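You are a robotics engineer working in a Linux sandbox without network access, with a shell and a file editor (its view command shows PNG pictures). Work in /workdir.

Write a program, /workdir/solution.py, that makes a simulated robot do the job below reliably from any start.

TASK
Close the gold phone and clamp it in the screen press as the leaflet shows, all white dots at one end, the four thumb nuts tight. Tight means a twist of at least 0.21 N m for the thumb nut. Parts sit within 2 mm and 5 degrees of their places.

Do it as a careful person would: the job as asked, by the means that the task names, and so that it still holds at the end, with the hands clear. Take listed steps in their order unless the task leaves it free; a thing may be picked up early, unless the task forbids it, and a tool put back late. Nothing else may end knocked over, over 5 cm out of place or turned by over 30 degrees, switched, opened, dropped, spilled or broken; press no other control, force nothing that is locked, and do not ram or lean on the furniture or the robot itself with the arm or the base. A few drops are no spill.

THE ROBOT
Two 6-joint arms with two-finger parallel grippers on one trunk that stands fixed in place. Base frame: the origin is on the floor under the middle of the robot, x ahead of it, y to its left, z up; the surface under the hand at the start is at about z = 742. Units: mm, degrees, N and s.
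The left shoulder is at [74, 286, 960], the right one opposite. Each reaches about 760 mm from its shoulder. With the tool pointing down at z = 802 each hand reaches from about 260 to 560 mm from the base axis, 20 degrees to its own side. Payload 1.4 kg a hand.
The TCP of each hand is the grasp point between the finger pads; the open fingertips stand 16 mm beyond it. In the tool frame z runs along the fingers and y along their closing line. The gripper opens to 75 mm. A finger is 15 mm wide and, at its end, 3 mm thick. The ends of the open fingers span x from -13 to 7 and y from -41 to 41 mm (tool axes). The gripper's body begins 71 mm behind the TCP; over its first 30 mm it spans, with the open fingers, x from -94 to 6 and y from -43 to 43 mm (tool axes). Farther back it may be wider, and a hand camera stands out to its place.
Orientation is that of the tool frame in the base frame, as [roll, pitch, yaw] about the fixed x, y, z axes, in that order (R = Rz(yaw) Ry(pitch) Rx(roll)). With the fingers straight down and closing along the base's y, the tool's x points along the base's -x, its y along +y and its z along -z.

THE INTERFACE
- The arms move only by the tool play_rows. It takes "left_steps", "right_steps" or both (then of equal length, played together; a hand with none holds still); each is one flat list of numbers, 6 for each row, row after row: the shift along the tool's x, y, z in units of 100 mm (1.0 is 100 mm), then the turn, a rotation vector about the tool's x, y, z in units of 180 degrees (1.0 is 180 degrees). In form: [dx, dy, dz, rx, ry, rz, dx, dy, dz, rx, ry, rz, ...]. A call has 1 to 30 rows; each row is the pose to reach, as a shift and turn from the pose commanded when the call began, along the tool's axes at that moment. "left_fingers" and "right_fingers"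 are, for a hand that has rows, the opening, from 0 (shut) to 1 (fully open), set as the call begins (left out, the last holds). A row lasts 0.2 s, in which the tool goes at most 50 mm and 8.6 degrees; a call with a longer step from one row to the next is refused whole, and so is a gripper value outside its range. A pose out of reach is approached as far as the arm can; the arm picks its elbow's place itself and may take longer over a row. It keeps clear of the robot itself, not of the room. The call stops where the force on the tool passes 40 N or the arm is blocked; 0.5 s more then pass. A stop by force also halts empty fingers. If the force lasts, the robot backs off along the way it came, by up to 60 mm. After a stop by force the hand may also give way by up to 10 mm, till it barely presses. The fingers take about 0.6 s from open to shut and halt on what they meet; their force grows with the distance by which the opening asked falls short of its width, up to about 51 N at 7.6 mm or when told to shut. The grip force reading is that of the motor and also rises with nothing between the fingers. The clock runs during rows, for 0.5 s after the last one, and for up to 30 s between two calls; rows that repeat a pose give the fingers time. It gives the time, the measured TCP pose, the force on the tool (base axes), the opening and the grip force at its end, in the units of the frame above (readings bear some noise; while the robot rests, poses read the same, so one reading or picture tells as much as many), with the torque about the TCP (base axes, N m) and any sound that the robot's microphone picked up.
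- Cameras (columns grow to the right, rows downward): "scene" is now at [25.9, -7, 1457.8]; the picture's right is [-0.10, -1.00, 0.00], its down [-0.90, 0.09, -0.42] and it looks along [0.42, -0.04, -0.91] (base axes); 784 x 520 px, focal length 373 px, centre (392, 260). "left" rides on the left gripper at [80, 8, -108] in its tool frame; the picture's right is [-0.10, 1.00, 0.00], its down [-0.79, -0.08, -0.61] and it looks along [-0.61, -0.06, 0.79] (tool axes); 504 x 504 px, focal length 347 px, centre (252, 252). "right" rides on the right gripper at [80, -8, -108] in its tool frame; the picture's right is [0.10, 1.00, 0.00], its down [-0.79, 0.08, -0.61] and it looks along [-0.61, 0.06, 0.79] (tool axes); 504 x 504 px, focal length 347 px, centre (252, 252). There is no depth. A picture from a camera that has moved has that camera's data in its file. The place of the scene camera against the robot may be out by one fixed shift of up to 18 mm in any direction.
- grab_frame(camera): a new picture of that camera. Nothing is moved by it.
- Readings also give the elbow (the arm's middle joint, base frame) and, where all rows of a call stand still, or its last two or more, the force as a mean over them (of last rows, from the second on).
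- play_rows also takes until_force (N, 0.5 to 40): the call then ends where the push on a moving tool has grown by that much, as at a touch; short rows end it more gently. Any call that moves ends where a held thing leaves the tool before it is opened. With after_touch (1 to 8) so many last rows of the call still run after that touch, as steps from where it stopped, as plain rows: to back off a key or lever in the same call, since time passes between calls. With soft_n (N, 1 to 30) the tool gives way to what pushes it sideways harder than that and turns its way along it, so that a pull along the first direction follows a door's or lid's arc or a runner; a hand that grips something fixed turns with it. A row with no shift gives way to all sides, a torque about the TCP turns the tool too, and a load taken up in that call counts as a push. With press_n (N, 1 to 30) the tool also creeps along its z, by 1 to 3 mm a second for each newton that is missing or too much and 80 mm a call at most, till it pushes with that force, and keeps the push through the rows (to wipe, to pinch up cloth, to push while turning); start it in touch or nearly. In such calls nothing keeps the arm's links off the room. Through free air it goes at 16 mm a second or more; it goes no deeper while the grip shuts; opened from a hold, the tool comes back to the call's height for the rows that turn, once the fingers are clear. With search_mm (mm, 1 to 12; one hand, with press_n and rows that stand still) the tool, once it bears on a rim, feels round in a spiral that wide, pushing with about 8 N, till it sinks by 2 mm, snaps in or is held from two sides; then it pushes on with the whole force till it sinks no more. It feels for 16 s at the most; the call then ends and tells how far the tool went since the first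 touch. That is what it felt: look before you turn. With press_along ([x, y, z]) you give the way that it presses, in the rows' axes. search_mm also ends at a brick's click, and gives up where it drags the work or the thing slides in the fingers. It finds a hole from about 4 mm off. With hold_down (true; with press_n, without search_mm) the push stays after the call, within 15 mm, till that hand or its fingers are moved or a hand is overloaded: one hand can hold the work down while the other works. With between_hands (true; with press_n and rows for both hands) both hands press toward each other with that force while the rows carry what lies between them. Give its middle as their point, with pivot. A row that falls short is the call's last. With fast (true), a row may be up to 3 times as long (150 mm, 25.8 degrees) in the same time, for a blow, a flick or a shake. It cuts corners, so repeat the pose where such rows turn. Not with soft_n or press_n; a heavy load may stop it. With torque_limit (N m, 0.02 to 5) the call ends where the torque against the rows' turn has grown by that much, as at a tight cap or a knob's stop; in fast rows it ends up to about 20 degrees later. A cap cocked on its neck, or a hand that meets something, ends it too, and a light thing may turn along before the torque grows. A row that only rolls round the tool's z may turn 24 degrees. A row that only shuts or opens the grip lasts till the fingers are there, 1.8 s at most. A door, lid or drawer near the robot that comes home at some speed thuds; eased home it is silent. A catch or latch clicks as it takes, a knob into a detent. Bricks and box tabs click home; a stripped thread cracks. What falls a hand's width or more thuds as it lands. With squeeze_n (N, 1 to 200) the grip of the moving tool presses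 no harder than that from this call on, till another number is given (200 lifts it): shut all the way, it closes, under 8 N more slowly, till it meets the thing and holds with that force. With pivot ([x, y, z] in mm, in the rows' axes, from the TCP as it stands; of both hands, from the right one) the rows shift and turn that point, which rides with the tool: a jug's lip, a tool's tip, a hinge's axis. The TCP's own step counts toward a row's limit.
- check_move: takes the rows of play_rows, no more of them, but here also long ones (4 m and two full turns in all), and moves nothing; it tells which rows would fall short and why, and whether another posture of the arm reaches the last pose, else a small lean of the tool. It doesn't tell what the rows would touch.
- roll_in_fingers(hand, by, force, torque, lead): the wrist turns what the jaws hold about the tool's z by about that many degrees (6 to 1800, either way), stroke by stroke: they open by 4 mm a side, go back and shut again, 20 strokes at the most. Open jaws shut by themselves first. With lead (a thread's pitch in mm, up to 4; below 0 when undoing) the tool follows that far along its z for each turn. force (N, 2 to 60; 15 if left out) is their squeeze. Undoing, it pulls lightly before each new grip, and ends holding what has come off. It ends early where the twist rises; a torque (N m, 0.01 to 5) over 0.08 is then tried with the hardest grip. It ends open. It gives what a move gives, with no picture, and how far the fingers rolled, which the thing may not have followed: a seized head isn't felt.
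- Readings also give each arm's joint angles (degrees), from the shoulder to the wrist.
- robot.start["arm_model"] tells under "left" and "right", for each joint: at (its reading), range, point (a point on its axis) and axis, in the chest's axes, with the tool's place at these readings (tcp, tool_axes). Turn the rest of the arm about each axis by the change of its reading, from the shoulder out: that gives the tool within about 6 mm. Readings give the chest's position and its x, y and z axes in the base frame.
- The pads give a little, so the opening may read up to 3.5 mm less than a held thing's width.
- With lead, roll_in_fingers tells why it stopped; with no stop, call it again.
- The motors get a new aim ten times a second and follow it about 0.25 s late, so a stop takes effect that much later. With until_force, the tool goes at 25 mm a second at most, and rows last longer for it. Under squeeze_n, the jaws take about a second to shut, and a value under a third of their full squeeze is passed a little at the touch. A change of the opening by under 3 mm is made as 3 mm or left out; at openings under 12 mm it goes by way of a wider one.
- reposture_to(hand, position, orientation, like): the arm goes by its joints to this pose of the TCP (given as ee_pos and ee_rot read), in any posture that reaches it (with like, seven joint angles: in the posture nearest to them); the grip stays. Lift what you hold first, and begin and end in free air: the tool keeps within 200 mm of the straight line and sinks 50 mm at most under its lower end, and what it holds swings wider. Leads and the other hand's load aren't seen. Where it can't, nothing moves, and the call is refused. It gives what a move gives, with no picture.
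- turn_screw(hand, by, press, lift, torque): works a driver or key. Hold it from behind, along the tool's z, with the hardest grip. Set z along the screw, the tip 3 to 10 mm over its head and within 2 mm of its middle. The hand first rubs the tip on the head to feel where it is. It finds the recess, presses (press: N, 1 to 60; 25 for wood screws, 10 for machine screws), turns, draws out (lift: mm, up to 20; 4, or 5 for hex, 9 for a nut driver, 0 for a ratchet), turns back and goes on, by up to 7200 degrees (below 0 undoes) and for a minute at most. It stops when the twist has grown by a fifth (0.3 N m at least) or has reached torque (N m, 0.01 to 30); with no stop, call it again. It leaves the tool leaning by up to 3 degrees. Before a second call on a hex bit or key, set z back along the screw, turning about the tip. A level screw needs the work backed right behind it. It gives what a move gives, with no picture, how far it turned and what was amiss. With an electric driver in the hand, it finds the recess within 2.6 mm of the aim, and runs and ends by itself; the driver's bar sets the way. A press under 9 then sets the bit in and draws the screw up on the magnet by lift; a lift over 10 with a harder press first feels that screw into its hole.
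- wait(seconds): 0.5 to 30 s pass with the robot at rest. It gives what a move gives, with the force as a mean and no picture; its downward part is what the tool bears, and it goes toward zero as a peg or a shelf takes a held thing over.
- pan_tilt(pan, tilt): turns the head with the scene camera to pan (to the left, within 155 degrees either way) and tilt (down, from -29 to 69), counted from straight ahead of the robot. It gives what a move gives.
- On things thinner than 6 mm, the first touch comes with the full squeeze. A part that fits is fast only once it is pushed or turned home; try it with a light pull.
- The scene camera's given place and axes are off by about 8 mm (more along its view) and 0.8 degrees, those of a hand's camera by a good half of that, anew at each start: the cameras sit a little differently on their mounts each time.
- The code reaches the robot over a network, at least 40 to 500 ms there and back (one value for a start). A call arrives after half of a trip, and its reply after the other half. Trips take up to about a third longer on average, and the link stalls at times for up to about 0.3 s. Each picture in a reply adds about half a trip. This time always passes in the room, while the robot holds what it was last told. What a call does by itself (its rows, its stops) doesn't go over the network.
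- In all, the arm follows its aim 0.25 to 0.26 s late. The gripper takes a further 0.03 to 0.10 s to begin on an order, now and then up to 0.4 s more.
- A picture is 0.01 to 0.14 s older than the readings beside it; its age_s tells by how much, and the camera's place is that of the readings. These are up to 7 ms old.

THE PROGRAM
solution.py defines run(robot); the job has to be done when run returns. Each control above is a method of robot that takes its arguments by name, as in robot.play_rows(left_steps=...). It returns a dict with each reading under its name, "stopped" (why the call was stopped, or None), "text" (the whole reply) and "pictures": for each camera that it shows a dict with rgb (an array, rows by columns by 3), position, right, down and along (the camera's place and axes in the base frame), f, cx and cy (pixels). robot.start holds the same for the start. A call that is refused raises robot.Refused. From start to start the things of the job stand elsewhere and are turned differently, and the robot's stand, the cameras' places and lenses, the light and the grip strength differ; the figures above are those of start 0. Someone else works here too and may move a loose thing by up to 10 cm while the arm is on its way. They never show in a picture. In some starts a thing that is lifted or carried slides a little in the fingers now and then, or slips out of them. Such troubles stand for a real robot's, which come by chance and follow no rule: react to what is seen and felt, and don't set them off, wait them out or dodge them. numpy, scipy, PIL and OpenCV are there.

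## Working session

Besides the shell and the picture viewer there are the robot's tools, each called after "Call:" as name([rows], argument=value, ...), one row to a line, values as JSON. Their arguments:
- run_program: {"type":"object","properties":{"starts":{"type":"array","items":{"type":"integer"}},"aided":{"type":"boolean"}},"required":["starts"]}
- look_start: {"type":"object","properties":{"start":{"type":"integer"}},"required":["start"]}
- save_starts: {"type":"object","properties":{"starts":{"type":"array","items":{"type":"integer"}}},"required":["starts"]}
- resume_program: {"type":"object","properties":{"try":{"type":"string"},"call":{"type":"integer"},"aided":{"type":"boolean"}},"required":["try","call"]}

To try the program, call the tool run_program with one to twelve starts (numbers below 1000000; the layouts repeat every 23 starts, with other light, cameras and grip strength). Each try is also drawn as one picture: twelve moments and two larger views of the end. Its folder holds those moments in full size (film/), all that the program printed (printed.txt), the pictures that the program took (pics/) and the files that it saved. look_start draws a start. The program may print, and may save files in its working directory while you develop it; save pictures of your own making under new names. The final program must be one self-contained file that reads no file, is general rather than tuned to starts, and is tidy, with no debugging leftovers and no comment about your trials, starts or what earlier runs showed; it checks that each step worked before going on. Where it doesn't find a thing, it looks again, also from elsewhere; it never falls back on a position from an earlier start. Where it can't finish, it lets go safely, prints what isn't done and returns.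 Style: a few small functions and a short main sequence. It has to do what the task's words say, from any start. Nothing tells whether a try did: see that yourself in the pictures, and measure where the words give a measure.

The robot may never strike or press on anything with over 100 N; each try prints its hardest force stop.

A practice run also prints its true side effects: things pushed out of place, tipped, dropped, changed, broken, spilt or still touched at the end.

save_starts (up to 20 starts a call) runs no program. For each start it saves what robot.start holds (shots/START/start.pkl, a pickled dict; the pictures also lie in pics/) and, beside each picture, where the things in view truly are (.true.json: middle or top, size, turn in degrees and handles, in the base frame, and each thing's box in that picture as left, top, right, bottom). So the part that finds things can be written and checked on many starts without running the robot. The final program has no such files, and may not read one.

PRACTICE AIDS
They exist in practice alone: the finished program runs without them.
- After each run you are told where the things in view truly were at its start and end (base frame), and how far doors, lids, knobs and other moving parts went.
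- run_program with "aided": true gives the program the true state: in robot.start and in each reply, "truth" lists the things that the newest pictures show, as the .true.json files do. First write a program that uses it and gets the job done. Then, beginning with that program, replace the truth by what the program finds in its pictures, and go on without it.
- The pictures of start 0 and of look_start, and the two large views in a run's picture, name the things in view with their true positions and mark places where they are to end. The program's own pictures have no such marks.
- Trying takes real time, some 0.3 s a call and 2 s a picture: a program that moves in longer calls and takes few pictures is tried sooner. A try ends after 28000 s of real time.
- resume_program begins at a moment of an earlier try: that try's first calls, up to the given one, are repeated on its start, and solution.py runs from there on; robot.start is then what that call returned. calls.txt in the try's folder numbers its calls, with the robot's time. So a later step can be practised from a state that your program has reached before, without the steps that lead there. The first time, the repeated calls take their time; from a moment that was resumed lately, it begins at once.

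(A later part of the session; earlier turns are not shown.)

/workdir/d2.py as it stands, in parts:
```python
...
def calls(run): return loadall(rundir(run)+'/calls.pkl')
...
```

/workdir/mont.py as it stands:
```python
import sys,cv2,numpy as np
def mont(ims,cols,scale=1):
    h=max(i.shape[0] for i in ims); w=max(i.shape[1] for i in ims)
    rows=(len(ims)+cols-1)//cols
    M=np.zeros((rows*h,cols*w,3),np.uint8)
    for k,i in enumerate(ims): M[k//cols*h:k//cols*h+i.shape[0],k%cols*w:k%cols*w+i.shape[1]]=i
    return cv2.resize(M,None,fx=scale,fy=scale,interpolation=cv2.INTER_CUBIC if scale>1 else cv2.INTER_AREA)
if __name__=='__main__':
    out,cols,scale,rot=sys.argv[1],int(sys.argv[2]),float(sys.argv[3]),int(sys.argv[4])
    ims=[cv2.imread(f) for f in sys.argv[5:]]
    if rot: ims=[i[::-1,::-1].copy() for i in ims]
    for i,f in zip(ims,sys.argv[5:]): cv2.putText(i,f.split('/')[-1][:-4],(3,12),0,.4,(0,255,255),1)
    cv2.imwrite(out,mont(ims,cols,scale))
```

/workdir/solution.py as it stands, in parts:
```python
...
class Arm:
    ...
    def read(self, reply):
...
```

View /workdir/pics/m1.png

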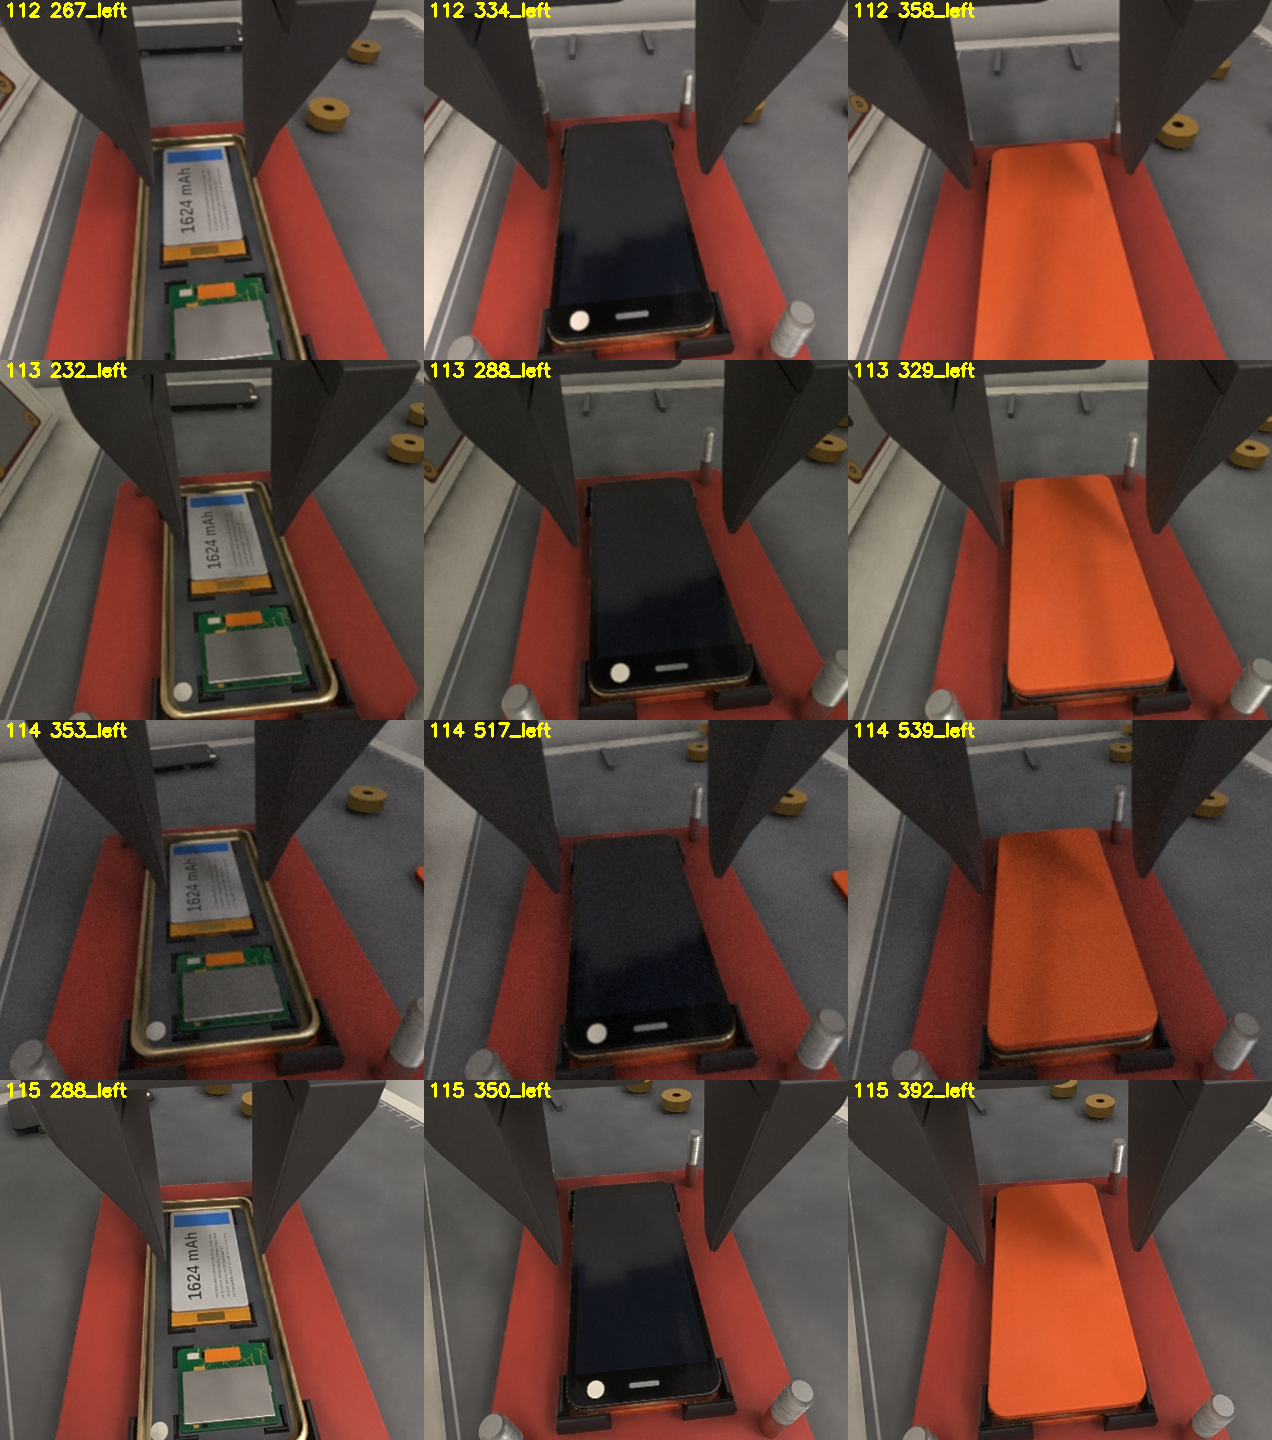

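View /workdir/pics/m2.png

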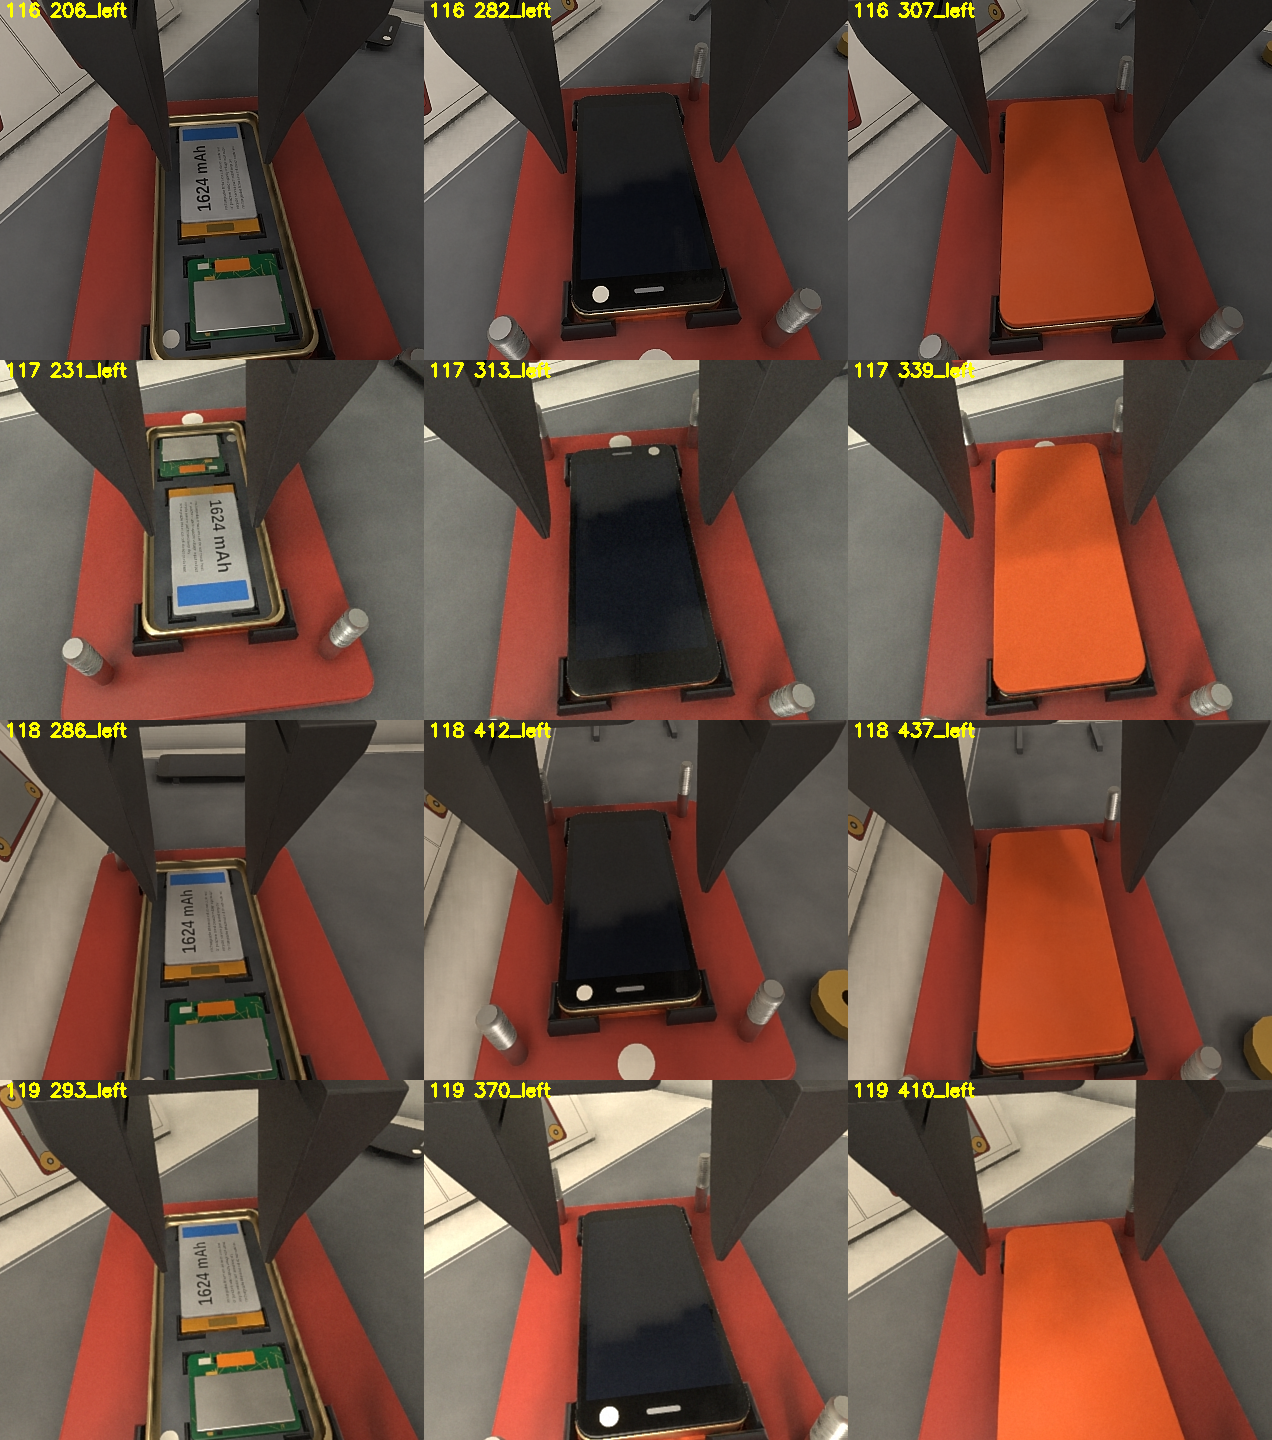

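View /workdir/pics/m3.png

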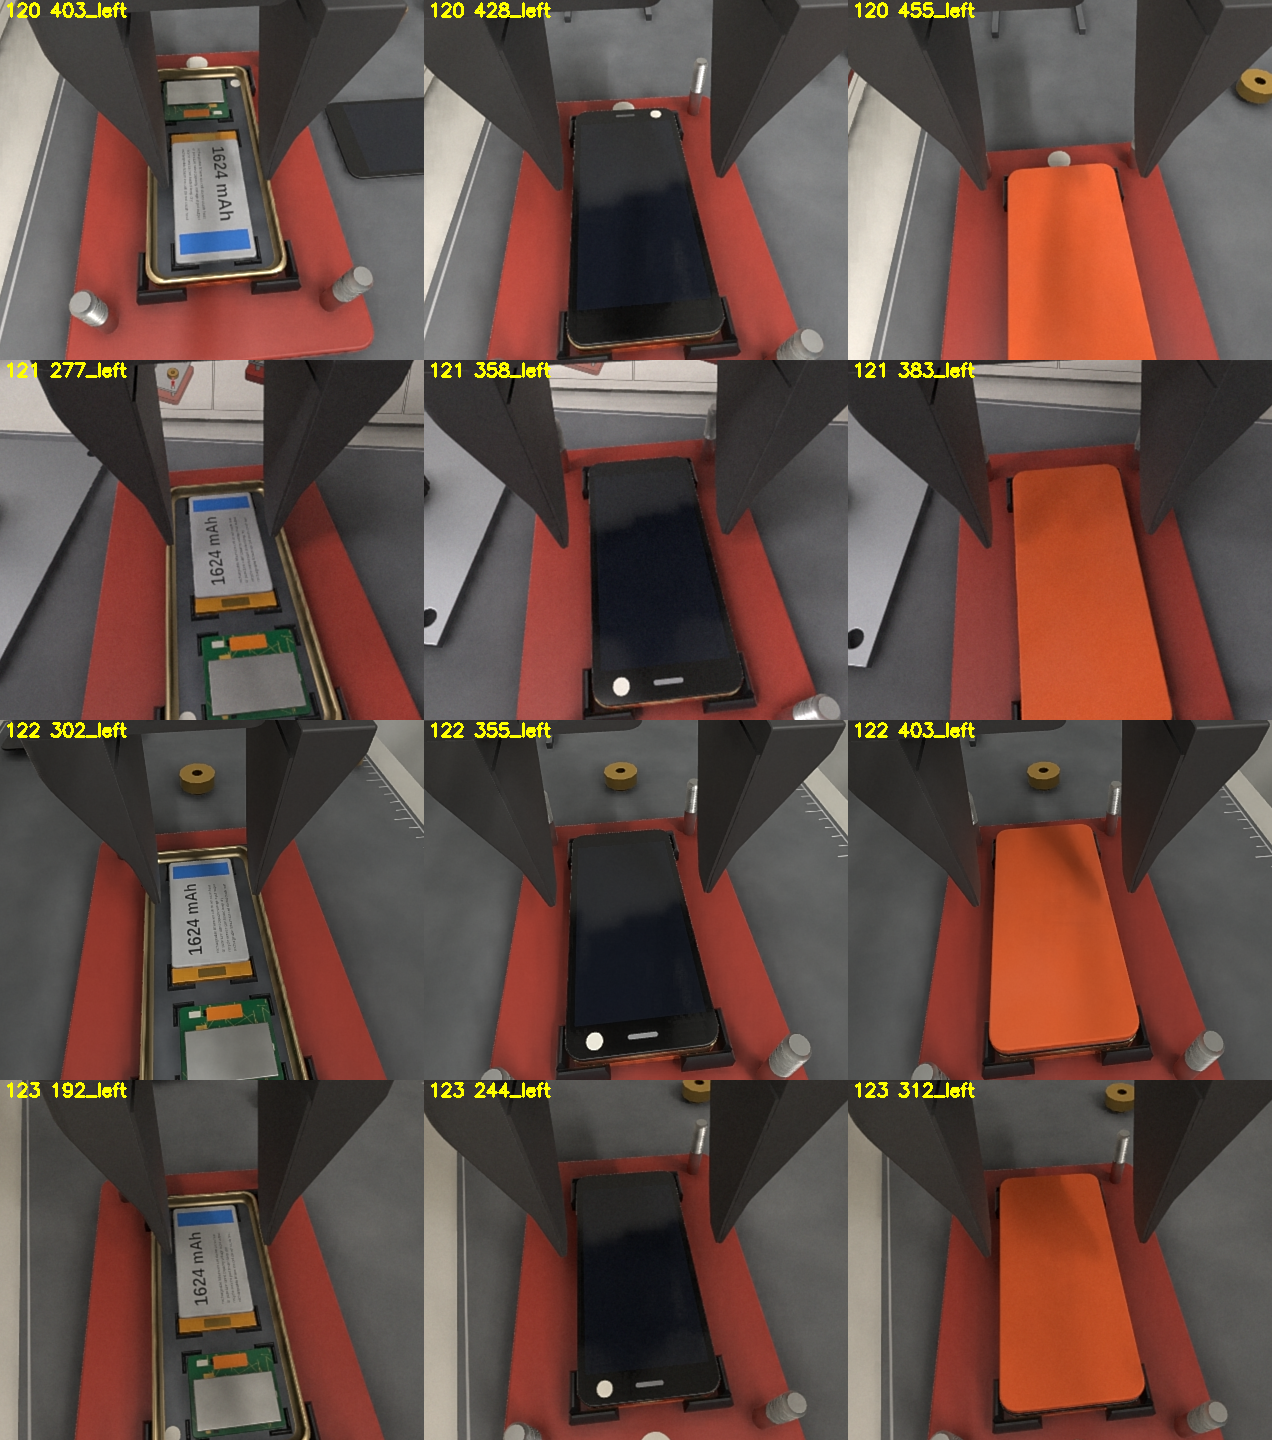

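```bash
cd /workdir; grep -n "adrift" -B3 -A3 solution.py | sed -n 1,70p; cat > t55.py <<'E'
import sys,glob,os,cv2
from mont import mont
ims=[]
for d in sorted(glob.glob(f'runs/{sys.argv[1]}_start*')):
    F=sorted(glob.glob(d+'/pics/*.png'),key=lambda f:int(os.path.basename(f).split('_')[0]))
    N=[int(os.path.basename(f).split('_')[0]) for f in F]
    for l in open(d+'/calls.txt'):
        if 'reposture' in l:
            c=int(l.split()[0]); k=max(i for i,n in enumerate(N) if n<c); print(d,l.strip())
            nxt=[f for f in F[k+1:] if 'scene' not in f][:1]
            for f in [F[k]]+nxt:
                im=cv2.resize(cv2.imread(f)[::-1,::-1],(320,320),interpolation=cv2.INTER_AREA)
                cv2.putText(im,d[-3:]+' '+os.path.basename(f)[:-4],(4,16),0,.6,(0,255,255),2); ims.append(im)
cv2.imwrite('pics/m.png',mont(ims,4))
E
python3 t55.py 054
```

```text
637-        self.read(robot.start)
638-        mount = inv(self.measured) @ camera_pose(robot.start["pictures"][side])
639-        self.camera = Node(room.belief, self.tool, mount, (3, 3, 5, 0.4, 0.4, 0.4))
640:        self.command, self.pictured, self.adrift = self.measured, self.joints, False
641-
642-    def read(self, reply):
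643-        axes = Rotation.from_euler("xyz", reply[self.side + "_ee_rot"], degrees=True).as_matrix()
--
687-        self.command = command
688-        if reply["stopped"] or "out of reach" in reply["text"]:
689-            self.other.read(reply)
690:            self.command, self.other.command, self.adrift = self.measured, self.other.measured, True
691-            why = reply["stopped"] or "out of reach"
692-            raise (Bump if "force" in why or "blocked" in why else Trouble)(f"the {self.side} arm: {why}")
693-
--
695-        """Sends the arm to where it is, which makes its aim known again."""
696-        reply = self.robot.wait(seconds=1)
697-        self.read(reply)
698:        self.command, self.adrift = self.measured, False
699-        position, orientation, like = (reply[f"{self.side}_{name}"] for name in ("ee_pos", "ee_rot", "joint angles"))
700-        with contextlib.suppress(self.robot.Refused):
701-            reply = self.robot.reposture_to(hand=self.side, position=position, orientation=orientation, like=like)
--
1253-
1254-def travel(bench, arm, goal, load=None, wanted_gap=22.0):
1255-    """Takes an arm round the obstacles to these joint angles, gently at both ends."""
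1256:    if arm.adrift:
1257-        arm.renew_aim()
1258-    speed, way = (35, 7.5) if load else (50, 14), route(bench, arm, np.array(goal), load, wanted_gap)
1259-    path = np.vstack([arm.joints, arm.spaced([arm.joints, *way], *speed)])
runs/054_start112 530 926.5 s reposture_to
runs/054_start114 152 219.4 s reposture_to
runs/054_start114 223 329.7 s reposture_to
runs/054_start114 368 548.4 s reposture_to
runs/054_start117 52 85.5 s reposture_to
runs/054_start120 284 512.6 s reposture_to
runs/054_start122 109 199.2 s reposture_to
runs/054_start123 225 393.1 s reposture_to
runs/054_start123 245 432.4 s reposture_to
runs/054_start123 328 567.0 s reposture_to
```

View /workdir/pics/m.png

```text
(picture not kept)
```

```bash
cd /workdir; cat > t55.py <<'E'
import sys,glob,os,cv2
from mont import mont
ims=[]
for d in sorted(glob.glob(f'runs/{sys.argv[1]}_start*')):
    F=sorted(glob.glob(d+'/pics/*.png'),key=lambda f:int(os.path.basename(f).split('_')[0]))[3:]
    L=open(d+'/calls.txt').read().splitlines()
    N=[int(l.split()[0]) for l in L if 'grab_frame' in l]
    print(d,len(F),len(N))
    for l in L:
        if 'reposture' in l:
            c=int(l.split()[0]); k=max(i for i,n in enumerate(N) if n<c); print('  ',l.strip())
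            nxt=[f for f in F[k+1:] if 'scene' not in f][:1]
            for f in [F[k]]+nxt:
                im=cv2.resize(cv2.imread(f)[::-1,::-1],(320,320),interpolation=cv2.INTER_AREA)
                cv2.putText(im,d[-3:]+' '+os.path.basename(f)[:-4],(4,16),0,.6,(0,255,255),2); ims.append(im)
cv2.imwrite('pics/m.png',mont(ims,4))
E
python3 t55.py 054; cmp solution.py final_v2.py
```

```text
runs/054_start112 148 148
   530 926.5 s reposture_to
runs/054_start113 144 144
runs/054_start114 200 200
   152 219.4 s reposture_to
   223 329.7 s reposture_to
   368 548.4 s reposture_to
runs/054_start115 150 150
runs/054_start116 133 133
runs/054_start117 148 148
   52 85.5 s reposture_to
runs/054_start118 152 152
runs/054_start119 157 157
runs/054_start120 159 159
   284 512.6 s reposture_to
runs/054_start121 144 144
runs/054_start122 151 151
   109 199.2 s reposture_to
runs/054_start123 144 144
   225 393.1 s reposture_to
   245 432.4 s reposture_to
   328 567.0 s reposture_to
```

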